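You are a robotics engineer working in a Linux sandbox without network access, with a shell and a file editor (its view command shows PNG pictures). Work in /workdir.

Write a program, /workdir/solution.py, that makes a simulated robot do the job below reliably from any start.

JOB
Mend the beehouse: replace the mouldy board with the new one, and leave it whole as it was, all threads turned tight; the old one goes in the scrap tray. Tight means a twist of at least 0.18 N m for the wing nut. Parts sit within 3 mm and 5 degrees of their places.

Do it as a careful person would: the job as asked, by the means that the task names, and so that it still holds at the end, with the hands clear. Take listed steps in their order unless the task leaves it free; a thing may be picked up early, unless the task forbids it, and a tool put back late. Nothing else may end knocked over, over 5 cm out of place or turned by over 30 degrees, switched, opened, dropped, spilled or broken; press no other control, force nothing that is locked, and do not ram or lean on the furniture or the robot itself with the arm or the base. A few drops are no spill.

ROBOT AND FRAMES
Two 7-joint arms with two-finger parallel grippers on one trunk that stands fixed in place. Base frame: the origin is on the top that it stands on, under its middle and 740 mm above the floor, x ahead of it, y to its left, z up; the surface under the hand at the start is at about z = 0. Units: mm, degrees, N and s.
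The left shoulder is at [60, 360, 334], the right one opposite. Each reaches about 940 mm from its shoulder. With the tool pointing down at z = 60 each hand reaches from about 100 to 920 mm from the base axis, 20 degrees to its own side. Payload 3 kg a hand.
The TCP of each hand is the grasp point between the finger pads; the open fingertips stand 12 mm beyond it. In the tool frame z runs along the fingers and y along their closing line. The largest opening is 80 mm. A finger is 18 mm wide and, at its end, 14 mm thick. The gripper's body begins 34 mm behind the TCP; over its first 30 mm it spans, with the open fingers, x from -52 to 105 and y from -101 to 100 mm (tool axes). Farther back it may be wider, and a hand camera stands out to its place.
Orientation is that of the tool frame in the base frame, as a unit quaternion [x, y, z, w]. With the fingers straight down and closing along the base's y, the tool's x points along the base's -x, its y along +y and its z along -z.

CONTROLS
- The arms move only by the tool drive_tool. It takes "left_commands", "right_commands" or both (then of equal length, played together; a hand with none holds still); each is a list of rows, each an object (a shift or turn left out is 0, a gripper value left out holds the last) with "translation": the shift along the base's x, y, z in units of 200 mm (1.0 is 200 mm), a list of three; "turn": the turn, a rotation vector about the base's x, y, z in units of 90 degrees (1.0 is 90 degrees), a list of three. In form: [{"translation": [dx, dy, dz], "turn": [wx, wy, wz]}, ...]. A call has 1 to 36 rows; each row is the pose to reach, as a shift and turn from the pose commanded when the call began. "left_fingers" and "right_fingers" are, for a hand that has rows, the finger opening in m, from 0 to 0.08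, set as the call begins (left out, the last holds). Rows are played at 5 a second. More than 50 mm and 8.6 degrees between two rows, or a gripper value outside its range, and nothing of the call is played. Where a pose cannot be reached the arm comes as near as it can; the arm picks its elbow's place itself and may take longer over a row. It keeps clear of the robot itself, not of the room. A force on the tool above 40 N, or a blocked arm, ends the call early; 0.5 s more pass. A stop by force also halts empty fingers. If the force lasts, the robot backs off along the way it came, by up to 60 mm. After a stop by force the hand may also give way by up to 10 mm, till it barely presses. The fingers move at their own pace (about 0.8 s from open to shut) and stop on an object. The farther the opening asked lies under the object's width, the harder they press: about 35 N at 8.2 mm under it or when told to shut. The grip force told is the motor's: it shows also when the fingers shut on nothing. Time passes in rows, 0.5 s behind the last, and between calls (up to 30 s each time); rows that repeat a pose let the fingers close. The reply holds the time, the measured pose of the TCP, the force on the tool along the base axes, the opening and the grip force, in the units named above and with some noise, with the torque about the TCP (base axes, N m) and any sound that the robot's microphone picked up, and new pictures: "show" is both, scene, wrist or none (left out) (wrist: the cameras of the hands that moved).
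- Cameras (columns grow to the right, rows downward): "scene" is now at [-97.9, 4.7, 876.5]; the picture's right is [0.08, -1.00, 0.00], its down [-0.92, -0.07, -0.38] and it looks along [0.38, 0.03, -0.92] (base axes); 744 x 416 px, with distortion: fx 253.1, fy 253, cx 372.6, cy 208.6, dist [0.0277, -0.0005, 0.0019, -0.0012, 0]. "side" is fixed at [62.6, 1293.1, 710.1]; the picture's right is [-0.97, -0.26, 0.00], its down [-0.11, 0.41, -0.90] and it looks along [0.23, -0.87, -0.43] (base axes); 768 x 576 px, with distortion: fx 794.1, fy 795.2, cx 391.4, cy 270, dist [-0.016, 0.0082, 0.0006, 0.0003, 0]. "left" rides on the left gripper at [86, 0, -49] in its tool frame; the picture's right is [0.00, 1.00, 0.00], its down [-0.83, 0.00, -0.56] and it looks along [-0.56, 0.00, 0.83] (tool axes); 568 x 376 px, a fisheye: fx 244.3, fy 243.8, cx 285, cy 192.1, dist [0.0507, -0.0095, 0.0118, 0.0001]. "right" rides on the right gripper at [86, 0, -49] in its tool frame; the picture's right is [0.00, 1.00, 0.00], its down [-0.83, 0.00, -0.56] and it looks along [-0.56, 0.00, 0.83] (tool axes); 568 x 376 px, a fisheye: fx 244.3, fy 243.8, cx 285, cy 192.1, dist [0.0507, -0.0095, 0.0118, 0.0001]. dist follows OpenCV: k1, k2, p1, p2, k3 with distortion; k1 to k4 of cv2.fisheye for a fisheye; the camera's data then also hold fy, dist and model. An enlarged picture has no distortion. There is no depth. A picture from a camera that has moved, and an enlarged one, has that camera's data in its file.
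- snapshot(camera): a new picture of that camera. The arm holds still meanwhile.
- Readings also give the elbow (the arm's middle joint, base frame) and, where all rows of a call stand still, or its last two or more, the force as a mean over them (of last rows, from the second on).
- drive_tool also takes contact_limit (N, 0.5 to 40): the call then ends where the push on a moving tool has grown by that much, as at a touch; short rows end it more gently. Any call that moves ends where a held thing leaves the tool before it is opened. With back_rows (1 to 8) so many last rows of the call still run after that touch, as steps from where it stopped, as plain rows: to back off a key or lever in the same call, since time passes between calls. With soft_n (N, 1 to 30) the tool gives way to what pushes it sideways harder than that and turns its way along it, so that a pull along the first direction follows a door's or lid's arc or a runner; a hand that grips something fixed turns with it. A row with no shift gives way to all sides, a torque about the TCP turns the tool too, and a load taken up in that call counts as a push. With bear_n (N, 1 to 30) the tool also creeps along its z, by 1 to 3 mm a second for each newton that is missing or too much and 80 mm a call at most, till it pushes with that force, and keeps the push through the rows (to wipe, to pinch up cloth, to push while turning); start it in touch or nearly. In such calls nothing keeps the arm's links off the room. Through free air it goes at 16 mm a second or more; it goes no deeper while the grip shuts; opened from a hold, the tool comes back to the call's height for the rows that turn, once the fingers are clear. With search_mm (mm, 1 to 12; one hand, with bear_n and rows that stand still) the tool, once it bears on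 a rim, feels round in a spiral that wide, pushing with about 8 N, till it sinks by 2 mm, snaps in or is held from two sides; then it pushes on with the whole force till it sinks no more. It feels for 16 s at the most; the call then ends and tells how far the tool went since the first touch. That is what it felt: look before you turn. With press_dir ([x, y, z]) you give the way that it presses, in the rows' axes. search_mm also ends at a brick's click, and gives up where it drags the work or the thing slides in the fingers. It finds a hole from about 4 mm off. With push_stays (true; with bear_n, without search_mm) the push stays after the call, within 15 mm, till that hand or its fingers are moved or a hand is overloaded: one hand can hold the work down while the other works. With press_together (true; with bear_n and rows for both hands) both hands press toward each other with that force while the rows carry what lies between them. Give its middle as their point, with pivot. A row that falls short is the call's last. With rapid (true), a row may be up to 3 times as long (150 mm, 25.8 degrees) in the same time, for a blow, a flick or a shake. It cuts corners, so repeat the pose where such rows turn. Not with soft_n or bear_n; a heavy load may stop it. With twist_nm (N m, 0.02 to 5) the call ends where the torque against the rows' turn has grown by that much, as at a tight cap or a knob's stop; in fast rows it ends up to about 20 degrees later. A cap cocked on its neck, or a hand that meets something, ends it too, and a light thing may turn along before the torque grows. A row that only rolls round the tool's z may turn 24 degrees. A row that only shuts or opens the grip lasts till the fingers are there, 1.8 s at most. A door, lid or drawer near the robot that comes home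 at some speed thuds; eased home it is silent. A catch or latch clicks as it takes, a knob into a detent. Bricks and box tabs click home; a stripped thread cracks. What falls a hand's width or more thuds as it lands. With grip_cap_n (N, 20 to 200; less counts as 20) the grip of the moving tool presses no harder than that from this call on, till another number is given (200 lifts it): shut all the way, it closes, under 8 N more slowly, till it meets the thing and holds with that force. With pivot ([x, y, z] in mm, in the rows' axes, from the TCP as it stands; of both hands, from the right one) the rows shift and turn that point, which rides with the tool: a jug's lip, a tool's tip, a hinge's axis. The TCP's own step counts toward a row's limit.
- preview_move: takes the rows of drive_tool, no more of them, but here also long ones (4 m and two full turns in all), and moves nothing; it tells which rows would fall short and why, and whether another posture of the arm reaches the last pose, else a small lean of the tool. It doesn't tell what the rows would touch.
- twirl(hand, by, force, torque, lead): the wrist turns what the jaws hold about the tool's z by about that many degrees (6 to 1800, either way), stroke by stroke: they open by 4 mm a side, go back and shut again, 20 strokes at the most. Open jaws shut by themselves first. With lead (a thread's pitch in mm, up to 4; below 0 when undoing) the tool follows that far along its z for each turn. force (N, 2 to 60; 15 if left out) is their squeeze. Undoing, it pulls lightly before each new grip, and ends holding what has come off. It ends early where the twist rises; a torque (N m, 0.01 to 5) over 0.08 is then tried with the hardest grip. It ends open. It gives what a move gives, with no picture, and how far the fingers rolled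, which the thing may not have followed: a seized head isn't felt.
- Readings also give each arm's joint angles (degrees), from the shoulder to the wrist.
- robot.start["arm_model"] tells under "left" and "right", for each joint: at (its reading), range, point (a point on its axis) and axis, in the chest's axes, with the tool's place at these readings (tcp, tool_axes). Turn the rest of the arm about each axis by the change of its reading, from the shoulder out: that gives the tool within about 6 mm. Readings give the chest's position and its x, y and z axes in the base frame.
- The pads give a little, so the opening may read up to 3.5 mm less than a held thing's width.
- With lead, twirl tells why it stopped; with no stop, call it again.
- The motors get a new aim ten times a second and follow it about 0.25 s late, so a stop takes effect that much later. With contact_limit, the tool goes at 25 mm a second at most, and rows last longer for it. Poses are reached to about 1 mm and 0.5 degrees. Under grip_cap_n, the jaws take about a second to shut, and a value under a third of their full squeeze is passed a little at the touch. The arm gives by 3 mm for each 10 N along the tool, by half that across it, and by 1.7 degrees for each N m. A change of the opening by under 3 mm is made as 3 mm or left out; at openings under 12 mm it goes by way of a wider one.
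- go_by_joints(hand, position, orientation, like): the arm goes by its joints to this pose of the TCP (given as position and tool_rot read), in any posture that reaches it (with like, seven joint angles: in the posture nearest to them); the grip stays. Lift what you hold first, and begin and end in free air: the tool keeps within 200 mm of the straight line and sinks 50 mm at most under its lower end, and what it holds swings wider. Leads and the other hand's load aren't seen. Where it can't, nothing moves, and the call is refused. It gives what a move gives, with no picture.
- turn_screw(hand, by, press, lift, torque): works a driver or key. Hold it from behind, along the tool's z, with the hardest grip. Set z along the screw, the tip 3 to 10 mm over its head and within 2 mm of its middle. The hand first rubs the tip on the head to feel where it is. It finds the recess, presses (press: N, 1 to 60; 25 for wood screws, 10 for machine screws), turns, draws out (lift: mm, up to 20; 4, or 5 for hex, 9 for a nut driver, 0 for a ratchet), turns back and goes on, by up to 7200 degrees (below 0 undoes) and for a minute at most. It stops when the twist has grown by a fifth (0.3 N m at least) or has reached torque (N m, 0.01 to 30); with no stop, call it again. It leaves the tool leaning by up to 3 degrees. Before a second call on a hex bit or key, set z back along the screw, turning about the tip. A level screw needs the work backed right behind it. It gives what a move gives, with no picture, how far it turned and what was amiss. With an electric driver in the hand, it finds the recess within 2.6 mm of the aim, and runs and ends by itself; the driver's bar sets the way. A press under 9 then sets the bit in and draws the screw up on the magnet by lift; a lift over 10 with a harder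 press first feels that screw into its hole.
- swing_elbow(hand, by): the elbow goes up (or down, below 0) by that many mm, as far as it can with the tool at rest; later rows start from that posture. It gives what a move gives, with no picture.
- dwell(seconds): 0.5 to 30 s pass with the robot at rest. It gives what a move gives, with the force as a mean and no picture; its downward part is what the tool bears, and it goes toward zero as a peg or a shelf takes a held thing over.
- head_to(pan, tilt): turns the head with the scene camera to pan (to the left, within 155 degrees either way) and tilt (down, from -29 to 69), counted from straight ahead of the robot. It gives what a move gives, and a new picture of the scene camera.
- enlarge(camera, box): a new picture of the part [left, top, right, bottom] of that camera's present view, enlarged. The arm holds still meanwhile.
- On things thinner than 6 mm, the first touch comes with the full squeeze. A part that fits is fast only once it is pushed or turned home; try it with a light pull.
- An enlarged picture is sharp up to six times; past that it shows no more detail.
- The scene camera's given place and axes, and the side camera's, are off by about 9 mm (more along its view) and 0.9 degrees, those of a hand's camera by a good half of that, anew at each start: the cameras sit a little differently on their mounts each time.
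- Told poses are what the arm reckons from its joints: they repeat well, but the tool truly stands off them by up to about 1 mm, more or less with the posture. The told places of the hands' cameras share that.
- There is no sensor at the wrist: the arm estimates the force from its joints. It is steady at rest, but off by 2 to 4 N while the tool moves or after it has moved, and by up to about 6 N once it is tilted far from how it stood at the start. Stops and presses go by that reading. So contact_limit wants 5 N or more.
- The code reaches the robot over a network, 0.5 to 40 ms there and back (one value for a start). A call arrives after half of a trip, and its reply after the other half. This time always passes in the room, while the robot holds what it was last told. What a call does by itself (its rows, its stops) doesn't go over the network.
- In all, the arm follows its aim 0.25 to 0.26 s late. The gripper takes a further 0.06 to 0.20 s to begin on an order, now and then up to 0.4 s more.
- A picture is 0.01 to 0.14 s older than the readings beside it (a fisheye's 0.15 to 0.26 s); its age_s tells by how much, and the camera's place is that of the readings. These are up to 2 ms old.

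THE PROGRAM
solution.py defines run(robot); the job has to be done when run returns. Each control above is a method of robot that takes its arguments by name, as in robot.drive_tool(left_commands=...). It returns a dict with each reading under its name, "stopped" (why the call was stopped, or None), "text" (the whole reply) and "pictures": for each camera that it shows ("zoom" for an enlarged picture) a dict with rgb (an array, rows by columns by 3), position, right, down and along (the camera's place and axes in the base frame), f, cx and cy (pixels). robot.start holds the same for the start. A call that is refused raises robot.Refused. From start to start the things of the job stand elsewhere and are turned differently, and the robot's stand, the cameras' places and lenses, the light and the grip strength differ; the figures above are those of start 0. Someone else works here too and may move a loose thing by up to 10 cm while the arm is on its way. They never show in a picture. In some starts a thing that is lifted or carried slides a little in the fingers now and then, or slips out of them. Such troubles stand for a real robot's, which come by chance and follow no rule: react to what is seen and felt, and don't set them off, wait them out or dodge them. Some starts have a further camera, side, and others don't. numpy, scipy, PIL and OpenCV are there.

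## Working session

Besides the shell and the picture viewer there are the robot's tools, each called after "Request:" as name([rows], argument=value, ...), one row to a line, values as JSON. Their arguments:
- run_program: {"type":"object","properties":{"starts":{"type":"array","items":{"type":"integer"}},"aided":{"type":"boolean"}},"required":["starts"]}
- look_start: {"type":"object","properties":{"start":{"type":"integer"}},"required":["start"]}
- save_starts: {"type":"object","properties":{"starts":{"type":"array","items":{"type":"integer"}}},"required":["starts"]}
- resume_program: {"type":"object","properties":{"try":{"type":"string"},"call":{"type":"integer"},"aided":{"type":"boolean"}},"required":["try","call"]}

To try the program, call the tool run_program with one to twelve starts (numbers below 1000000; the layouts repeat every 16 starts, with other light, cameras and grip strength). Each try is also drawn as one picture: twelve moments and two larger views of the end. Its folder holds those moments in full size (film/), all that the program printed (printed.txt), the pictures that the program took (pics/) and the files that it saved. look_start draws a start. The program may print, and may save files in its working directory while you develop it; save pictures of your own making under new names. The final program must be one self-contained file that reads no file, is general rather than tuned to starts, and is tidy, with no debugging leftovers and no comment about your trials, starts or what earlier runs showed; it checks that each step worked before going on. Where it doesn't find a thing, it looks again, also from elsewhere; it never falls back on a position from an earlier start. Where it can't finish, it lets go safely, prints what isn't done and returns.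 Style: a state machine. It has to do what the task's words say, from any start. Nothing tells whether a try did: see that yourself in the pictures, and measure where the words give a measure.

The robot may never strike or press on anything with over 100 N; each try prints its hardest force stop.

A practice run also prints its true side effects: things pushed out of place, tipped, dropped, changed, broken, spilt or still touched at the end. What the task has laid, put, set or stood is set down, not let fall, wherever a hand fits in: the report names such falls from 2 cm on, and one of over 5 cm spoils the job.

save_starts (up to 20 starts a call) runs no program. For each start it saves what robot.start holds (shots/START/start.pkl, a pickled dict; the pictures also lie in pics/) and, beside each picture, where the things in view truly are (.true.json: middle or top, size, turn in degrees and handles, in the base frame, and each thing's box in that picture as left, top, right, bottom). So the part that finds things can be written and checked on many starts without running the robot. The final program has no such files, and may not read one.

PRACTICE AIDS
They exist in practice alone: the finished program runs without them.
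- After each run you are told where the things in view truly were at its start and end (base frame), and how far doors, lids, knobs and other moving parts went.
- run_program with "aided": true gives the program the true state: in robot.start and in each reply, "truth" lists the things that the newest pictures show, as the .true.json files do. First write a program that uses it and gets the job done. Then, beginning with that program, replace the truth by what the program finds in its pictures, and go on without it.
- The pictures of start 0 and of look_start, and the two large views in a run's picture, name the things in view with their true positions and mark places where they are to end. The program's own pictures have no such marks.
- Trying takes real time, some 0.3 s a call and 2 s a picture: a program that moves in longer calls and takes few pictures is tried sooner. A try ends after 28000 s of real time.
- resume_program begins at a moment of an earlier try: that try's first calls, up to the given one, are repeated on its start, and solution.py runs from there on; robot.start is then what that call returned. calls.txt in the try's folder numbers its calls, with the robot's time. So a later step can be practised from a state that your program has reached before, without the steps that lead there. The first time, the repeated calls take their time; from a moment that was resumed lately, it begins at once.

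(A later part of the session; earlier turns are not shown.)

```bash
cd /workdir && sed -n 261,520p src/f_hands.py
```

```text
    def take(self, arm, part, odd=False):
        self.seize(arm, part, odd)
        self.lift(arm, part)

    def check_hold(self, arm):
        """Looks how the held part now lies between the fingers."""
        part, view = arm.held, arm.look()
        if abs(arm.gap - arm.width) < 4:
            if part.shape is NUT:
                return view
            for reach in (7, 16):
                pose, share = fit_in_hand(view, part.shape, part.pose, reach)
                if share > .55:
                    part.set(pose, arm)
                    return view
        raise Mishap(f'the {part.name} has slipped', part)

    def let_go(self, arm, part, rise):
        arm.held = None
        arm.move(arm.in_reach(raised(arm.aim, rise)), gap=OPENINGS[part.shape], pace=15)
        return arm.look()

    def lower(self, arm, place):
        """Lowers the held part until it touches. Returns how far above the place it then is."""
        part = arm.held
        goal = arm.in_reach(raised(place, -6) @ inv(part.offset), 0)
        for _ in range(2):
            height = arm.feel(goal, 7) - 6
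            if height < 2.5:
                break
        return height

    def setting(self, arm, place):
        """The tool's pose that sets the held part down at the place, as nearly level as the hand can lean.

        Where it would not rock onto its base from there, it is readied for a better grip:
        a nut is laid on the side of its hub, and a board is stood on its end.
        """
        offset, shape = arm.held.offset, arm.held.shape
        goal = eased(place @ inv(offset))
        pose = goal @ offset
        if shape is NUT and tilt(pose) > 37:
            poses = (eased(goal @ frame(turn=(0, lean, 0))) @ offset for lean in steps(63, 3))
            pose = min(poses, key=lambda way: abs(tilt(way) - 86))
        elif tilt(pose) > 90:
            pose = max((place @ frame(turn=(0, way, 0)) for way in (90, -90)), key=lambda way: tilt(way @ inv(offset)))
        pose[:3, 3] += place[:3, 3] - carry(pose, shape.middle)
        return at_height(pose, place[2, 3] - (shape.skin @ pose[2, :3]).min()) @ inv(offset)

    def bring(self, arm, places, tray=None):
        """Carries the held part to above the first of the places that suits, and returns that place."""
        for place in islice(places, 240):
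            goal = self.setting(arm, place)
            rows = self.plan(arm, [arm.in_reach(goal) if tray else goal], arm.gap, [tray])[1]
            if rows:
                arm.play(rows)
                return place
        raise Mishap(f'there is no place for the {arm.held.name}')

    def set_down(self, arm, place, blind=False):
        """Lowers the held part to the place under it, lets go and looks how it has come to lie."""
        part = arm.held
        pose = self.setting(arm, place) @ part.offset
        if self.lower(arm, pose) > 9 and not blind:
            raise Mishap(f'something lies under the {part.name}')
        self.bench.lay(part, pose if tilt(pose) > 80 else place)
        view = self.let_go(arm, part, HOVER)
        if not close(pose, part.pose, 10, ASKEW) or not self.bench.spot(view, part):
            self.locate(part)

    def discard(self):
        """Lays what the right hand holds in the tray."""
        arm, tray = self.right, self.bench.tray
        for _ in range(4):
            before = tray.pose
            place = self.bring(arm, self.turns(arm, raised(before, TRAY_FLOOR)), tray)
            if not self.bench.track(self.check_hold(arm), tray):
                break
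            if close(before, tray.pose, 4, 3):
                return self.set_down(arm, tray.pose @ inv(before) @ place)
        raise Mishap('the scrap tray is not where it was', tray)

    def turns(self, arm, place):
        """The place either way round, first as it suits the wrist better."""
        return sorted((place, place @ flat(yaw=180)), key=lambda pose: abs(arm.roll(pose @ inv(arm.held.offset))))

    def places(self, arm, part, margin):
        """Where this arm may lay a part so that the right hand can take it again, not in the way of the new board."""
        new = self.bench.new
        stuck = new is not part and new.carrier is None and not self.takes(self.right, new, new.pose)
        for place in self.bench.free_places(part, {arm, self.right}, margin, [new] * stuck):
            if self.takes(self.right, part, place) and (arm is self.right or self.takes(arm, part, place, True)):
                yield place

    def reserve(self, parts):
        """Shares out the bench among parts that will be laid aside, with as wide a margin as all of them can have."""
        for margin in MARGINS:
            reserved = self.bench.reserved = {}
            for part in parts:
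                for place in islice(self.places(self.left if part is self.bench.new else self.right, part, margin), 1):
                    reserved[part] = place
            if len(reserved) == len(parts):
                return

    def park(self, arm, blind=False):
        """Lays the held part aside: at its reserved place if that is still free, else at any other."""
        bench, part = self.bench, arm.held

        def choices():
            if part in bench.reserved and bench.room(part.shape, bench.reserved[part], [part]) > 10:
                yield bench.reserved[part]
            for margin in MARGINS:
                yield from islice(self.places(arm, part, margin), 0, 40, 4)
            bench.reserved.clear()
            yield from islice(self.places(arm, part, MARGINS[-1]), 0, 100, 10)
            yield from bench.free_places(part, [arm], MARGINS[-1])

        place = self.bring(arm, (pose for choice in choices() for pose in self.turns(arm, choice)))
        if not blind:
            self.check_hold(arm)
        bench.reserved.pop(part, None)
        self.set_down(arm, place, blind)

    def takes(self, arm, part, pose, odd=False):
        """Whether the hand could take the part, with ease, if it lay at this pose."""
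        return any(apart(goal, frame(self.other(arm).shoulder)) > 225 and arm.reaches(raised(goal, HOVER), 15)
                   and self.suits(arm, goal, OPENINGS[part.shape], [part], 15)
                   for goal in self.grips(arm, part, pose, odd))

    def relay(self, part):
        """Takes a part anyhow, with the nearer hand if that can, and lays it anew. False if no hand can get at it."""
        for arm in sorted((self.left, self.right), key=lambda arm: apart(part.pose, frame(arm.shoulder))):
            if self.plan_grip(arm, part, True)[1]:
                self.take(arm, part, True)
                self.park(arm)
                return True
        return False

    def pick_up(self, part):
        """Takes a part with the right hand as it should be held; where it lies badly for that, first lays it anew."""
        for _ in range(4):
            if part.carrier is self.bench.house or self.plan_grip(self.right, part)[1]:
                break
            if not self.relay(part):
                self.drag(part)
        self.take(self.right, part)

    def thread(self):
        """Lowers the part in the right hand over the rods to its place. False if it has to be gripped anew first."""
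        arm, bench = self.right, self.bench
        part, house = arm.held, bench.house

        def over(place, y=0):
            return at_height(flat(y=y) @ place, ROD_TOP + (20 if y else 9)) @ inv(part.offset)

        for attempt in range(4):
            turns = range(0, 360, 30) if part.shape is NUT else (0,)
            home = min((part.home @ flat(yaw=yaw) for yaw in turns), key=lambda home: abs(heading(over(house.pose @ home))))
            self.travel(arm, over(house.pose @ home, -30 if part.shape is NUT else -80))
            if not bench.spot(self.check_hold(arm), house):
                raise Mishap('the beehouse is not where it was', house)
            place = house.pose @ home
            self.travel(arm, raised(over(place), 15))
            view = self.check_hold(arm)
            if part.shape is NUT:
                place = bench.on_rod(view, place)
            if not self.suits(arm, place @ inv(part.offset), arm.gap, bench.stack()):
                return False
            arm.move(over(place), pace=6)
            height = self.lower(arm, place)
            if height < min(9, ROD_TOP - 2.5 - place[2, 3]):
                part.set(place, house)
                if not bench.sits(self.let_go(arm, part, HOVER), part):
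                    raise Mishap(f'the {part.name} does not sit on the rods', part)
                return True
            arm.move(raised(over(place), 12), pace=8)
        return False

    def clear(self, arm):
        """Draws the hand up out of the work and lays aside what it holds. Returns a part that has got away."""
        part, lost = arm.held, None
        if self.goal is not None:
            self.troubled.append(self.goal)
            self.goal = None
        if part and arm.gap < 2.5:
            part.set(flat(*part.pose[:2, 3], 0, heading(part.pose)))
            arm.held, lost = None, part
        if arm.aim[2, 3] < CRUISE - 5:
            gap = 0 if arm.held or arm.gap < 2.5 else min(arm.gap + 12, 80)
            with suppress(Mishap):
                arm.move(arm.in_reach(at_height(arm.aim, CRUISE)), gap=gap, pace=10)
        if arm.held:
            try:
                self.check_hold(arm)
            except Mishap:
                if arm.gap < 2.5:
                    return self.clear(arm)
                self.park(arm, blind=True)
            else:
                self.park(arm)
        return lost

    def withdraw(self):
        """Lets go of what is held, at worst on whatever lies under it, and takes both hands out of the way."""
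        for arm in (self.right, self.left):
            with suppress(Mishap, arm.robot.Refused):
                self.clear(arm)
            with suppress(Mishap, arm.robot.Refused):
                if arm.held:
                    arm.feel(at_height(arm.aim, 0), 7)
                    arm.held.set(arm.held.pose)
                    self.let_go(arm, arm.held, HOVER)
                self.travel(arm, arm.rest)

    def drag(self, part):
        """Draws a part that no hand can grip into the open, with the shut fingertips on its top."""
        bench, top = self.bench, part.shape.height + 12
        least = min(bench.room(part.shape, part.pose, [part]) - 2, 12)
        touches = [(arm, arm.in_reach(part.pose @ grip(*np.multiply(part.shape.half, spot), top, yaw), 12))
                   for arm in (self.right, self.left) for yaw in range(0, 360, 20)
                   for spot in ((.7, 0), (-.7, 0), (.7, .5), (.7, -.5), (-.7, .5), (-.7, -.5))]
        touches = [(arm, goal) for arm, goal in touches if goal[2, 2] < -.8 and self.suits(arm, goal, 0, [part])]
        touches.sort(key=lambda touch: (touch[1][2, 2].round(1), abs(touch[0].roll(touch[1]))))
        for shift in sorted(grid(steps(210, 30), steps(210, 30), [0]), key=norm):
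            way = [frame(shift * share) for share in np.linspace(.2, 1, 5)]
            end = way[-1] @ part.pose
            if norm(shift) < 55 or end[0, 3] < 150 or min(bench.room(part.shape, step @ part.pose, [part]) for step in way) < least:
                continue
            if not (self.takes(self.right, part, end) or self.takes(self.left, part, end, True)):
                continue
            for arm in (self.right, self.left):
                goals = (goal for hand, goal in touches if hand is arm and shift @ (goal - part.pose)[:3, 3] > 0
                         and all(self.suits(arm, step @ goal, 0, [part]) for step in way))
                goal, rows = self.plan(arm, goals, 0, [part])
                if rows and arm.can(rows + [goal] + [step @ goal for step in way]):
                    return self.draw(arm, part, goal, rows, shift)
        raise Mishap(f'no hand can get at the {part.name}', part)

    def draw(self, arm, part, goal, rows, shift):
        before = part.pose
        arm.play(rows, 0)
        if not self.bench.spot(arm.look(), part):
            raise Mishap(f'the {part.name} is not where it was', part)
        if apart(before, part.pose) > 8:
            return
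        arm.move(raised(goal, 14), pace=12, settle=0)
        if arm.feel(raised(goal, -8), 6) > 2:
            pressed = raised(arm.aim, -1.8)
            arm.move(pressed, frame(shift) @ pressed, pace=2.5)
            part.set(frame(.85 * shift) @ part.pose)
        arm.move(arm.in_reach(raised(arm.aim, 60)), pace=15)
        self.find(part)
```

```bash
cd /workdir && cat src/g_nuts.py src/h_job.py; cat devtail.py src/devtail.py 2>/dev/null; cat build.py
```

```text
# ---------------------------------------------------------------- wing nuts

PITCH, TIGHT = 1.0, .18


class Winder:
    """Turns a wing nut on its rod in strokes of the right wrist. The pads hold its hub, and the wings lie between them."""

    def __init__(self, hands, nut):
        self.arm, self.bench, self.nut = hands.right, hands.bench, nut
        hands.seize(self.arm, nut)

    @property
    def height(self):
        return self.nut.offset[2, 3]

    def roll(self, angle, rise, gap):
        arm, count = self.arm, int(np.ceil(abs(angle) / 23))
        rows = [raised(arm.aim @ flat(yaw=-angle * share), rise * share) for share in np.arange(1, count + 1) / count]
        arm.play([arm.aim] * (gap is not None) + rows + rows[-1:] * (count == 1), gap)

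    def turn(self, angle):
        """One stroke by up to this angle, anticlockwise above 0; with a new grip first if the wrist needs it."""
        way, grip_anew = np.sign(angle), None
        if 92 - way * self.arm.roll(self.arm.aim) < min(abs(angle), 30):
            self.roll(-180 * way, 0, OPENINGS[NUT])
            grip_anew = 0
        angle = way * min(abs(angle), 92 - way * self.arm.roll(self.arm.aim), 180)
        self.roll(angle, PITCH * angle / 360, grip_anew)
        self.nut.offset = raised(self.nut.offset @ flat(yaw=angle), PITCH * angle / 360)
        if abs(self.arm.gap - self.arm.width) > 4:
            raise Mishap(f'the fingers have lost the {self.nut.name}', self.nut)

    def turn_to(self, height):
        while abs(height - self.height) > .02:
            self.turn(360 * (height - self.height) / PITCH)

    def is_fast(self):
        """Whether the nut withstands a light pull."""
        arm = self.arm
        start, level = arm.aim, arm.pose[2, 3]
        arm.move(raised(start, 2.5), settle=1)
        fast = arm.pose[2, 3] - level < 1.4
        if fast:
            arm.move(start, settle=0)
        return fast

    def undo(self):
        self.turn_to(max(self.height, NUT_START - .5))
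        while self.is_fast():
            if self.height > NUT_START + 3:
                raise Mishap(f'the {self.nut.name} does not come off')
            self.turn(180)

    def start(self):
        """Presses the nut lightly on the rod and turns it. If the thread has not taken, turns it back and returns False."""
        arm = self.arm
        arm.move(raised(arm.aim, -1), settle=0)
        self.turn_to(self.height - 1.5 * PITCH)
        arm.move(raised(arm.aim, 1), settle=0)
        if self.is_fast():
            return True
        arm.move(raised(arm.aim, -2.5), settle=0)
        self.turn_to(self.height + 2 * PITCH)
        return False

    def house_turn(self):
        """Looks how far the house has turned clockwise with the nut since the last look."""
        house, view = self.bench.house, self.arm.look()
        before, rod = house.pose, frame(self.nut.pose[:3, 3])
        for turn in (0, -8):
            house.set(rod @ flat(yaw=turn) @ inv(rod) @ before)
            if self.bench.track(view, house, 4):
                return wrap(heading(before) - heading(house.pose))
        house.set(before)
        return 0

    def tighten(self):
        """Runs the nut down, then turns it in small steps until it stands fast. Returns the twist that it then bears.

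        The twist is felt only roughly; the sure sign is that the whole house begins to turn with the nut.
        """
        arm = self.arm
        idle, twists, turns = [arm.twist], [0], []
        while self.height > NUT_SEAT + 1.05 * PITCH:
            self.turn(360 * (NUT_SEAT + PITCH - self.height) / PITCH)
            idle.append(arm.twist)
        self.house_turn()
        while self.height > NUT_SEAT - 3 * PITCH:
            self.turn(-5 if np.mean(twists[-4:]) > .1 else -10)
            twists.append(arm.twist - np.mean(idle))
            turns.append(self.house_turn())
            if twists[-1] > .7 or sum(turns[-2:]) > 2:
                self.nut.offset = at_height(self.nut.offset, NUT_SEAT)
                return np.mean(twists[-2:])
        raise Mishap(f'the {self.nut.name} does not get tight', self.nut)
# ---------------------------------------------------------------- the job


class Job:
    """The state machine. Each state does one step, checks it, and returns the next state."""

    PATIENCE = 14

    def __init__(self, robot):
        self.bench = Bench()
        self.hands = Hands(robot, self.bench)
        self.origin = self.mouldy = None
        self.aside, self.tight, self.lost = [], [], []
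        self.state, self.interrupted, self.mishaps = self.survey, None, 0

    def run(self):
        while self.state:
            try:
                self.state = self.state()
            except (Mishap, self.hands.right.robot.Refused) as mishap:
                print('Mishap:', mishap)
                self.mishaps += 1
                self.note_lost(getattr(mishap, 'lost', None))
                if self.state != self.recover:
                    self.interrupted = self.state
                self.state = self.recover if self.mishaps <= self.PATIENCE else self.give_up

    def note_lost(self, thing):
        if thing and thing not in self.lost:
            self.lost.append(thing)

    def survey(self):
        hands, bench = self.hands, self.bench
        view = hands.find(bench.house)
        if not bench.spot(view, bench.leaflet):
            with suppress(Mishap):
                hands.find(bench.leaflet)
        for thing in (bench.tray, bench.new):
            if not bench.spot(view, thing):
                hands.find(thing)
        bench.note_bare(view)
        hands.view_house()
        self.origin = bench.house.pose
        return self.fetch

    def fetch(self):
        """Plans where the parts will lie, and brings the new board to the right hand if it can be gripped as yet."""
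        hands, bench = self.hands, self.bench
        parts = [bench.roof, bench.boards[-1], bench.boards[-2], *bench.nuts]
        if not hands.plan_grip(hands.right, bench.new)[1]:
            hands.reserve([bench.new] + parts)
            hands.relay(bench.new)
        hands.reserve(parts)
        return self.unscrew

    def unscrew(self):
        hands = self.hands
        nut = next((nut for nut in self.bench.nuts if nut.carrier is self.bench.house), None)
        if not nut:
            return self.unstack
        Winder(hands, nut).undo()
        hands.lift(hands.right, nut)
        hands.park(hands.right)
        return self.unscrew

    def unstack(self):
        hands, part = self.hands, self.bench.top()
        if part is self.bench.house:
            print('No board is mouldy.')
            return self.restack
        if part.shape is BOARD and not part.colours and self.bench.examine(hands.view_house(), part):
            self.mouldy = part
        if part not in self.aside:
            self.aside.append(part)
        if part is self.mouldy:
            self.aside[-1], self.bench.new.home = self.bench.new, part.home
            return self.scrap
        hands.take(hands.right, part)
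        hands.park(hands.right)
        return self.unstack

    def scrap(self):
        hands, bench = self.hands, self.bench
        if self.mouldy.carrier is not bench.tray:
            hands.pick_up(self.mouldy)
            hands.discard()
            return self.scrap
        if bench.top().shape is BOARD and not bench.top().colours:
            bench.examine(hands.view_house(), bench.top())
        return self.restack

    def restack(self):
        part = next((part for part in reversed(self.aside) if not self.bench.in_place(part)), None)
        if not part:
            return self.fasten
        self.mount(part)
        return self.restack

    def mount(self, part):
        self.hands.pick_up(part)
        if not self.hands.thread():
            raise Mishap(f'the {part.name} does not go on the rods as it is held')

    def fasten(self):
        hands = self.hands
        nut = next((nut for nut in self.bench.nuts if nut not in self.tight), None)
        if not nut:
            return self.square
        if nut.carrier is not self.bench.house:
            self.mount(nut)
        winder = Winder(hands, nut)
        if winder.height > NUT_START - PITCH and not winder.start():
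            hands.lift(hands.right, nut)
            raise Mishap(f'the thread of the {nut.name} does not take')
        twist = winder.tighten()
        hands.let_go(hands.right, nut, HOVER)
        print(f'The {nut.name} bears {twist:.2f} N m.')
        if twist < TIGHT:
            raise Mishap(f'the house turns before the {nut.name} is tight')
        self.tight.append(nut)
        return self.fasten

    def square(self):
        """Takes the house by its ridge and puts it back, if tightening has shifted it."""
        hands, arm, house = self.hands, self.hands.right, self.bench.house
        for _ in range(3):
            hands.view_house()
            if close(house.pose, self.origin, 1.2, 1) or apart(house.pose, self.origin) > 25:
                break
            shift = self.origin @ inv(house.pose)
            hands.seize(arm, self.bench.roof)
            arm.move(raised(arm.aim, 6), raised(shift @ arm.aim, 6), shift @ arm.aim, pace=2, turn=2)
            house.set(self.origin)
            hands.let_go(arm, self.bench.roof, CRUISE - 20 - arm.aim[2, 3])
        return self.inspect

    def inspect(self):
        if self.mouldy:
            self.hands.find(self.mouldy)
            if self.mouldy.carrier is not self.bench.tray:
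                return self.scrap
        self.hands.use(self.hands.right)
        self.hands.travel(self.hands.right, self.hands.right.rest)
        print('Done.')

    def recover(self):
        """Frees the hands, finds again what was lost, and goes back to the state that was interrupted."""
        hands, bench = self.hands, self.bench
        if hands.working:
            self.note_lost(hands.clear(hands.working))
        while self.lost:
            thing = self.lost[0]
            if thing.shape in HOLDS and thing.offset is not None:
                hands.trace(thing)
            else:
                hands.find(thing)
            self.lost.pop(0)
        return self.interrupted

    def give_up(self):
        bench = self.bench
        self.hands.withdraw()
        undone = [f'the {part.name} is not in its place' for part in self.aside if not bench.in_place(part)]
        undone += [f'the {nut.name} is not known to be tight' for nut in bench.nuts if nut not in self.tight]
        if not self.mouldy:
            undone.append('the mouldy board is not replaced')
        elif self.mouldy.carrier is not bench.tray:
            undone.append('the mouldy board is not in the tray')
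        print('Not done:', '; '.join(undone) or 'the last check')


def run(robot):
    Job(robot).run()


# ================================================================ development harness (not part of the final program)
import pickle, traceback, time as _time, sys as _sys, types as _types
np.set_printoptions(precision=1, suppress=True, linewidth=200)
_LOG = open('log.txt', 'w', buffering=1)
_print = print
def log(*a): _print(*a, file=_LOG)
def print(*a): log('PRINT', *a); _print(*a)
_KEYS = ('t:', 'left_', 'right_', 'chest', 'head', 'stop')
_f = lambda v, n=1: ' '.join(f'{x:.{n}f}' for x in v)
_P = lambda p: f'[{_f(p[:3, 3])} {heading(p):.1f}]'
_S = dict(calls=0, views=[], truth={}, job=None)

class Proxy:
    def __init__(s, robot): s._r = robot; s.start = robot.start; s.Refused = robot.Refused
    def __getattr__(s, name):
        if name.startswith('_'): raise AttributeError(name)
        def call(**kw):
            o = getattr(s._r, name)(**kw); _S['calls'] += 1
            for t in o.get('truth') or []: _S['truth'][t['name'] + (str(round(t['centre'][0] / 40)) if 0 else '')] = t
            _S['last'] = o.get('truth') or _S.get('last')
            if name == 'preview_move' and 'fall short' in o['text']: log('   preview', o['text'][:330].replace('\n', ' '))
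            if name == 'go_by_joints': log(f"#{_S['calls']} fold", o['left_joint angles'])
            if name == 'drive_tool':
                side = 'left' if 'left_commands' in kw else 'right'
                g = lambda k: o[f'{side}_{k}']
                extra = ' / '.join(l for l in o['text'].split('\n') if not l.startswith(_KEYS) and 'joints allow' not in l)
                log(f"#{_S['calls']} {o['t']} {side[0]} n{len(kw[side + '_commands'])} [{_f(g('position'))}] {heading(frame(turn=Rotation.from_quat(g('tool_rot')).as_rotvec(degrees=True))):.0f} F[{_f(g('contact_force'), 0)}] T{g('torque')[2]:.2f} g{g('finger_gap')} j[{_f(g('joint angles'), 0)}]", (o['stopped'] or '').replace('stopped in ', '').replace(' hand): the force on the tool', '')[:50], extra[:200])
            return o
        return call

def _true(thing):
    key = {'beehouse': 'slate', 'roof': 'nest roof', 'board 4': 'mouldy', 'board 5': 'green', 'board 6': 'orange', 'board 3': 'red'}.get(thing.name, 'wing' if 'nut' in thing.name else thing.name)
    c = [t for t in _S.get('last') or [] if t['name'].startswith(key)]
    if not c or thing.offset is None: return ''
    t = min(c, key=lambda t: norm(np.array(t.get('centre', t.get('top')))[:2] - thing.pose[:2, 3]))
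    mid = carry(thing.pose, (0, 0, thing.shape.height / 2)); e = mid - t.get('centre', t.get('top'))
    return f"err[{_f(e)} {wrap(heading(thing.pose) - t['yaw'] - (0 if 'nut' in thing.name else 90), 360 if thing.shape is BOARD else 180):.1f}] tilt{t.get('tilt')}"

def _wrap(owner, name, after=None, before=None):
    f = owner[name] if isinstance(owner, dict) else getattr(owner, name)
    def g(*a, **k):
        if before: before(*a, **k)
        r = f(*a, **k)
        if after: after(r, *a, **k)
        return r
    g.__name__ = name
    if isinstance(owner, dict): owner[name] = g
    else: setattr(owner, name, g)

def _view(v, arm, box=None):
    _S['views'].append(dict(tag=str(_S['calls']), side=arm.side, pic=v.picture, p=v.tool[:3, 3], gap=v.gap, mount=arm.mount, tone=arm.tone, truth=_S.get('last'), call=_S['calls'],
                            world=[(t.name, t.pose) for t in _S['job'].bench.things()]))
    log(f"   look {len(_S['views']) - 1} #{_S['calls']}")
_G = globals()
_wrap(Arm, 'look', _view)
_wrap(_G, 'align', lambda r, *a: _S.__setitem__('share', r[1]))
_wrap(_G, 'seek', lambda r, *a: log('   seek', r[0] is not None and _P(r[0]), round(float(r[1]), 2)))
_wrap(_G, 'closed_end', lambda r, *a: log('   end', round(float(r), 2)))
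_wrap(_G, 'mount_from_fingers', lambda r, *a: log('   mount', r[0][:3, 3] - CAMERA[:3, 3], round(r[1], 2)))
_wrap(_G, 'fit_in_hand', lambda r, v, sh, p, reach: log('   fit', (inv(p) @ r[0])[:3, 3], turn_of(inv(p) @ r[0]), round(r[1], 2)))
_wrap(Bench, 'match', lambda r, *a: _S.setdefault('shares', []).append(f'{r:.2f}'))
_wrap(Bench, 'track', lambda r, b, v, t, *a: log('   track', t.name, r, ','.join(_S.pop('shares', [])), _P(t.pose), _true(t)))
_wrap(Bench, 'on_rod', lambda r, b, v, p: log('   rod', (r - p)[:2, 3], round(_S['share'], 2)))
_wrap(Bench, 'examine', lambda r, b, v, t: log('   examine', t.name, r, np.round(t.colours, 2).tolist()))
_wrap(Hands, 'check_hold', lambda r, h, arm: log('   hold', arm.held.name, arm.held.offset[:3, 3], _true(arm.held)))
_wrap(Hands, 'reserve', lambda r, h, p: log('   reserved', *[t.name + _P(p) for t, p in h.bench.reserved.items()]))
_wrap(Hands, 'lower', lambda r, *a: log('   lower', round(r, 1)))
_wrap(Winder, 'is_fast', lambda r, w: log('   fast', r, round(w.height, 2)))
_wrap(_G, 'fit_outline', lambda r, s, sh, st, fr: log('   outline', len(s), _P(r[0]), f'tilt{tilt(r[0]):.0f} {r[1]:.2f}'))
_wrap(Bench, 'patches', lambda r, *a: log('   patches', *[p[:2] for p in r]))
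_wrap(Bench, 'pin_down', lambda r, b, v, t, p: log('   PIN', t.name, r, _P(t.pose), f'tilt{tilt(t.pose):.0f}', _true(t)))
if DROP:
    def _arm_drop(h, arm, part, *a):
        r = _S.setdefault('rng', np.random.default_rng(int(abs(arm.robot.start['right_position'][0] * 10 + arm.robot.start['left_position'][1] * 1000)) + len(DROP)))
        _S['fuse'] = None
        if _S.setdefault('drops', 0) < DROP[0] and r.random() < DROP[1 + (part.shape is not NUT)] and _S['job'].state.__name__ != 'recover':
            _S['fuse'] = int(r.integers(8, 34)); _S['drops'] += 1
    _wrap(Hands, 'lift', before=_arm_drop)
    _play = Arm.play
    def _dropping(arm, rows, gap=None, **lim):
        n = _S.get('fuse')
        if n is None or not arm.held or lim: return _play(arm, rows, gap, **lim)
        if n >= len(rows) - 1:
            _S['fuse'] = max(n - len(rows), 0); return _play(arm, rows, gap)
        _S['fuse'] = None; _S['job'].mishaps -= 1
        if n: _play(arm, rows[:n])
        if arm.held.bottom() > ROD_TOP + 15 and arm.held.shape is not NUT: arm.move(arm.aim @ frame(turn=(0, _S['rng'].uniform(-10, 10), 0)), settle=0)
        _print('DROP', arm.held.name, _P(arm.held.pose)); log('DROP', arm.held.name, _P(arm.held.pose))
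        _play(arm, [arm.aim] * 3, 80); _play(arm, [raised(arm.aim, 12)] * 2); _play(arm, [arm.aim] * 2, 0)
        raise Mishap('dropped on purpose')
    Arm.play = _dropping
for _n in ('find', 'trace', 'locate', 'relay', 'clear', 'seize', 'bring', 'set_down', 'thread', 'drag', 'view_house'):
    _wrap(Hands, _n, before=lambda h, *a, _n=_n, **k: log('>', _n, *[getattr(x, 'name', None) or getattr(x, 'side', '') for x in a]))

class _Pick(pickle.Pickler):
    def persistent_id(s, o):
        if isinstance(o, Proxy): return 'robot'
        for k in ('BOARD', 'ROOF', 'NUT', 'FOOT', 'TRAY', 'LEAFLET', 'TRUNK', 'Job', 'Bench', 'Hands', 'Arm', 'Thing', 'Mishap'):
            if o is _G[k]: return k
def _load(path, robot):
    class U(pickle.Unpickler):
        def persistent_load(s, k): return robot if k == 'robot' else _G[k]
    return U(open(path, 'rb')).load()
def _state(job, *a, _n=None):
    log(f"== {_n} at call {_S['calls']}")
    try: _Pick(open(f"job_{_S['calls']}.pkl", 'wb')).dump(job)
    except Exception as e: log('no pickle', e)
for _n in ('survey', 'fetch', 'unscrew', 'unstack', 'scrap', 'restack', 'fasten', 'square', 'inspect', 'recover'):
    _wrap(Job, _n, before=partial(_state, _n=_n))

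def run(robot):
    robot = Proxy(robot)
    try:
        job = _load(RESUME, robot) if RESUME else Job(robot)
        if RESUME: _S['calls'] = int(RESUME.split('_')[-1][:-4])
        _S['job'] = job
        Job.PATIENCE = LIMIT
        if STOP: setattr(Job, STOP, lambda self: None)
        job.run()
    except Exception:
        log(traceback.format_exc()); _print(traceback.format_exc()[-600:])
    finally:
        pickle.dump(_S['views'], open('data.pkl', 'wb')); _print('\n' * 3)
import glob,sys
src='\n\n'.join(open(f).read() for f in sorted(glob.glob('/workdir/src/[a-h]_*.py')))
a=dict(x.split('=') for x in sys.argv[1:] if '=' in x)
if 'final' not in sys.argv: src+=f"\nRESUME={a.get('resume')!r}\nSTOP={a.get('stop')!r}\nLIMIT={a.get('limit',3)}\nDROP={a.get('drop')}\n"+open('/workdir/devtail.py').read()
if 'exp' in a: src+=open(a['exp']).read()
open('/workdir/solution.py','w').write(src); compile(src,'solution.py','exec'); print(src.count('\n'),'lines')
```

```bash
cd /workdir && cat lg.sh sub.py; grep -n "Mishap\|PRINT" runs/024_start42/log.txt runs/024_start35/log.txt; ./lg.sh 024_start42 "40 N" 14 10 170
```

```text
# lg.sh RUN PATTERN BEFORE AFTER [width] [nth]
n=$(grep -n "$2" runs/$1/log.txt | sed -n "${6:-1}p" | cut -d: -f1); sed -n "$((n-$3>0?n-$3:1)),$((n+$4))p" runs/$1/log.txt | sed -E 's/ j\[[^]]*\]//; s/   preview (left|right) hand would fall short:/ PV/' | cut -c1-${5:-150}
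def sub(f,a,b):
    f=f if '/' in f or f.endswith('.py') else __import__('glob').glob(f'/workdir/src/{f}_*.py')[0]
    s=open(f).read(); assert s.count(a)==1,(f,a,s.count(a)); open(f,'w').write(s.replace(a,b))
def between(f,a,b,new):
    f=f if '/' in f or f.endswith('.py') else __import__('glob').glob(f'/workdir/src/{f}_*.py')[0]
    s=open(f).read(); i=s.index(a); j=s.index(b,i+1) if b else len(s); open(f,'w').write(s[:i]+new+s[j:])
runs/024_start42/log.txt:639:PRINT The near wing nut bears 0.64 N m.
runs/024_start42/log.txt:647:PRINT Mishap: the right hand cannot get at the far wing nut
runs/024_start42/log.txt:679:PRINT Mishap: the left hand was stopped in row 1 (left hand): the force on the tool passed its limit at 40 N (the readings are from after the stop); the commanded pose is now the measured one
runs/024_start42/log.txt:950:PRINT The far wing nut bears 0.73 N m.
runs/024_start42/log.txt:992:PRINT Done.
runs/024_start35/log.txt:244:PRINT Mishap: the right hand was stopped in row 6 (right hand): the held thing left the tool; the commanded pose is now the measured one
runs/024_start35/log.txt:311:PRINT Mishap: the new board does not go on the rods as it is held
runs/024_start35/log.txt:668:PRINT The near wing nut bears 0.63 N m.
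runs/024_start35/log.txt:678:PRINT Mishap: the right hand was stopped in row 8 (right hand): the held thing left the tool; the commanded pose is now the measured one
runs/024_start35/log.txt:742:PRINT Mishap: the right hand was stopped in row 35 (right hand): the held thing left the tool; the commanded pose is now the measured one
runs/024_start35/log.txt:768:PRINT Mishap: no hand can get at the far wing nut
runs/024_start35/log.txt:794:PRINT Mishap: no hand can get at the far wing nut
runs/024_start35/log.txt:820:PRINT Mishap: no hand can get at the far wing nut
runs/024_start35/log.txt:825:PRINT Not done: the far wing nut is not known to be tight
   look 127 #456
   outline 3 [325.1 236.2 3.4 1.2] tilt3 0.76
   track far wing nut False 0.51 [325.1 236.2 0.0 1.2] err[-0.9 0.2 0.0 0.2] tilt0
   PIN far wing nut True [325.1 236.2 0.0 1.2] tilt0 err[-0.9 0.2 0.0 0.2] tilt0
== fasten at call 456
> relay far wing nut
#458 757.8 r n31 [299.7 -599.8 519.5] -0 F[-0 -0 -2] T0.24 g79.8  
#459 fold [-44.4, 0.9, -10.6, 89.7, -0.1, 89.4, -0.2]
> seize left far wing nut 
#462 770.0 l n27 [324.7 236.2 56.8] -71 F[1 2 -0] T-0.08 g46.4  
   look 128 #463
   track far wing nut True 0.79 [326.3 235.6 0.0 1.1] err[0.3 -0.4 0.0 0.1] tilt0
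#464 771.6 l n2 [326.2 235.5 35.3] -71 F[-0 1 0] T0.00 g46.4  
#465 773.2 l n5 [325.2 235.9 12.8] -71 F[-0 2 3] T-0.01 g46.4  
#466 774.0 l n2 [326.4 235.9 13.1] -71 F[1 2 -1] T-0.04 g33.8 row 1 (left passed its limit at 40 N (the readings 
PRINT Mishap: the left hand was stopped in row 1 (left hand): the force on the tool passed its limit at 40 N (the readings are from after the stop); the commanded pose is
== recover at call 466
> clear left
#467 781.4 l n25 [325.8 236.1 229.9] -71 F[-2 2 1] T-0.07 g46.0  
== fasten at call 467
> relay far wing nut
> seize left far wing nut 
#470 786.0 l n11 [325.5 235.8 57.4] -71 F[0 1 1] T-0.13 g46.0  
   look 129 #471
   track far wing nut True 0.88 [326.1 236.1 0.0 -0.7] err[0.1 0.1 0.0 0.3] tilt0
```

```bash
cd /workdir && awk '/== recover at call 457/{f=1} f' runs/024_start35/log.txt | cut -c1-175 | head -120
```

```text
== recover at call 457
> clear right
#458 733.0 r n21 [286.2 -50.7 230.4] 119 F[0 0 -0] T-0.06 g0.0 j[53 -20 0 156 0 44 -66]  
> trace far wing nut
> locate far wing nut
#460 735.9 r n11 [315.6 -10.0 330.2] 54 F[0 1 0] T-0.19 g79.9 j[43 -14 10 132 2 72 -2]  
   look 122 #461
   patches [311. -57.]
#463 738.9 r n10 [310.7 -57.1 150.1] -5 F[0 -1 1] T-0.15 g79.9 j[35 -6 16 157 4 28 52]  
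   look 123 #464
   look 124 #465
#467 743.1 r n15 [311.4 -57.7 149.3] 95 F[1 0 0] T-0.14 g79.9 j[41 -6 10 158 2 28 -46]  
   look 125 #468
   look 126 #469
#471 747.0 r n15 [311.2 -56.8 150.8] -165 F[1 -1 -1] T-0.15 g79.9 j[47 -6 3 158 1 28 -145]  
   look 127 #472
   look 128 #473
   outline 3 [304.1 -52.9 12.5 -121.3] tilt120 0.88
   outline 1 [304.1 -53.1 12.0 -121.5] tilt120 0.88
   track far wing nut True  [304.1 -53.1 12.0 -121.5] err[-0.3 -0.3 0.0 -1.5] tilt120
   PIN far wing nut True [304.1 -53.1 12.0 -121.5] tilt120 err[-0.3 -0.3 0.0 -1.5] tilt120
> relay far wing nut
> seize right far wing nut 
#476 758.4 r n10 [315.4 -58.9 57.1] 132 F[0 1 0] T-0.16 g46.1 j[54 13 -3 156 5 12 -87]  
   look 129 #477
   outline 1 [303.6 -52.9 12.0 -121.3] tilt120 0.82
   track far wing nut True  [303.6 -52.9 12.0 -121.3] err[-0.9 -0.1 0.0 -1.3] tilt120
#478 760.1 r n2 [314.9 -59.0 34.8] 132 F[0 1 1] T0.01 g46.1 j[53 17 -2 155 5 8 -87]  
#479 761.6 r n5 [315.2 -59.2 12.6] 132 F[-0 -0 1] T-0.10 g46.1 j[53 22 -2 154 5 5 -86]  
#480 763.4 r n2 [315.2 -59.2 12.5] 132 F[0 -1 1] T-0.13 g35.6 j[53 22 -2 154 5 5 -86]  
#481 765.6 r n8 [314.2 -59.2 56.9] 132 F[1 -0 0] T-0.15 g35.6 j[54 13 -4 156 3 12 -84]  
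   look 130 #482
   hold far wing nut [-12.3   4.1   0.4] err[-0.6 -0.1 0.5 -1.0] tilt119
> bring right 
#484 774.9 r n35 [329.7 -34.8 60.3] -29 F[0 -0 -2] T-0.11 g35.6 j[35 22 7 135 30 50 50]  
   look 131 #485
   hold far wing nut [-12.3   4.1   0.4] err[0.2 -0.3 0.4 48.4] tilt86
> set_down right  
#486 777.6 r n11 [330.1 -33.9 22.1] -30 F[0 -1 0] T-0.32 g35.6 j[34 28 8 134 32 46 48] row 10 (right changed by as much as was asked; the 
#487 778.5 r n3 [330.2 -33.9 22.1] -30 F[-2 0 0] T0.00 g35.6 j[34 28 8 134 32 46 48] row 2 (right changed by as much as was asked; the  
   lower 7.1
#488 780.5 r n6 [329.8 -34.1 67.2] -30 F[0 -0 -1] T-0.24 g45.7 j[34 21 8 136 30 51 50]  
   look 132 #489
   outline 1 [335.2 -38.9 7.5 -55.3] tilt86 0.78
   track far wing nut True  [335.2 -38.9 7.5 -55.3] err[-0.6 1.3 1.2 43.7] tilt90
> relay far wing nut
> seize right far wing nut 
#492 788.7 r n22 [320.4 -36.2 59.0] 6 F[0 1 1] T-0.19 g45.7 j[95 21 -46 154 -51 -3 98]  
   look 133 #493
   outline 1 [338.5 -41.8 7.5 -67.6] tilt86 0.65
   track far wing nut True  [338.5 -41.8 7.5 -67.6] err[3.5 0.4 1.2 31.4] tilt90
#495 794.1 r n19 [325.3 -35.2 57.7] -25 F[1 0 1] T-0.13 g45.7 j[92 19 -34 150 36 18 49]  
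   look 134 #496
   outline 1 [335.5 -41.8 7.5 -66.6] tilt86 0.67
   track far wing nut True  [335.5 -41.8 7.5 -66.6] err[0.4 0.3 1.2 32.4] tilt90
#497 795.6 r n2 [321.4 -36.0 34.6] -24 F[3 0 2] T-0.09 g45.7 j[86 23 -27 148 42 15 44]  
#498 797.2 r n5 [321.8 -35.9 12.7] -24 F[1 1 0] T-0.01 g45.7 j[82 27 -21 146 47 13 40]  
#499 799.2 r n2 [321.8 -35.9 12.7] -24 F[1 1 1] T-0.02 g34.9 j[82 27 -21 146 47 13 40]  
#500 801.3 r n8 [321.6 -35.4 57.2] -24 F[1 -0 1] T-0.26 g34.9 j[91 19 -33 150 35 17 50]  
   look 135 #501
   hold far wing nut [-15.   -0.1   4.9] err[0.2 -1.4 1.0 33.1] tilt90
> bring right 
#503 810.9 r n36 [334.9 -37.0 135.5] 161 F[1 0 1] T-0.16 g0.0 j[137 -57 -93 146 -72 62 -64] row 35 (right hand): the held thing left the tool; heard: thud
PRINT Mishap: the right hand was stopped in row 35 (right hand): the held thing left the tool; the commanded pose is now the measured one
== recover at call 503
> clear right
#504 814.0 r n13 [334.5 -37.0 229.7] 161 F[1 0 1] T-0.30 g0.0 j[130 -57 -76 144 -60 71 -69]  
> trace far wing nut
> locate far wing nut
#506 818.0 r n16 [352.1 7.1 330.3] 52 F[2 0 1] T-0.25 g79.9 j[131 -28 -72 124 -25 77 21]  
   look 136 #507
   patches [289.2 -78.5]
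#509 820.8 r n10 [288.5 -78.8 149.5] -4 F[0 0 1] T-0.32 g79.9 j[108 -20 -64 161 -34 33 79]  
   look 137 #510
   look 138 #511
#513 824.8 r n15 [289.7 -78.7 149.9] 96 F[1 0 3] T-0.25 g79.9 j[120 -35 -79 158 -55 44 -7]  
   look 139 #514
   look 140 #515
#517 828.9 r n15 [289.3 -78.3 150.3] -164 F[0 0 1] T-0.06 g79.9 j[125 -52 -84 157 -68 58 -99]  
   look 141 #518
   look 142 #519
   outline 3 [289.5 -68.5 10.1 83.7] tilt92 0.85
   outline 1 [287.9 -68.5 8.0 86.8] tilt92 0.89
   track far wing nut True  [287.9 -68.5 8.0 86.8] err[-1.7 -0.4 0.7 -81.2] tilt90
   PIN far wing nut True [287.9 -68.5 8.0 86.8] tilt92 err[-1.7 -0.4 0.7 -81.2] tilt90
> relay far wing nut
== fasten at call 519
> relay far wing nut
> drag far wing nut
PRINT Mishap: no hand can get at the far wing nut
== recover at call 519
> clear right
#520 849.9 r n11 [289.5 -78.6 230.1] -164 F[1 1 0] T-0.20 g79.9 j[118 -58 -68 155 -57 69 -103]  
> trace far wing nut
> locate far wing nut
#522 854.7 r n21 [318.9 -28.9 330.1] 52 F[1 1 -0] T-0.16 g79.9 j[108 -26 -51 134 -18 75 17]  
   look 143 #523
   patches [289.5 -79.2]
#525 857.8 r n10 [289.1 -80.0 149.8] -4 F[2 0 0] T-0.19 g79.9 j[92 -14 -46 162 -21 29 70]  
   look 144 #526
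   look 145 #527
#529 861.8 r n15 [289.2 -78.4 150.0] 95 F[-1 -0 -0] T-0.38 g79.9 j[109 -21 -66 161 -36 33 -19]  
   look 146 #530
   look 147 #531
#533 865.9 r n15 [290.1 -78.8 149.8] -164 F[0 -1 2] T-0.33 g79.9 j[121 -38 -80 158 -57 46 -106]  
   look 148 #534
   look 149 #535
   outline 3 [289.0 -68.2 9.6 68.5] tilt87 0.86
   outline 1 [288.9 -68.1 7.2 66.7] tilt87 0.90
   track far wing nut True  [288.9 -68.1 7.2 66.7] err[-1.4 0.1 0.8 78.7] tilt90
   PIN far wing nut True [288.9 -68.1 7.2 66.7] tilt87 err[-1.4 0.1 0.8 78.7] tilt90
> relay far wing nut
== fasten at call 535
> relay far wing nut
> drag far wing nut
PRINT Mishap: no hand can get at the far wing nut
== recover at call 535
> clear right
#536 889.5 r n12 [289.5 -79.4 230.4] -164 F[1 0 -0] T-0.04 g79.9 j[112 -48 -63 156 -49 61 -109]  
> trace far wing nut
```

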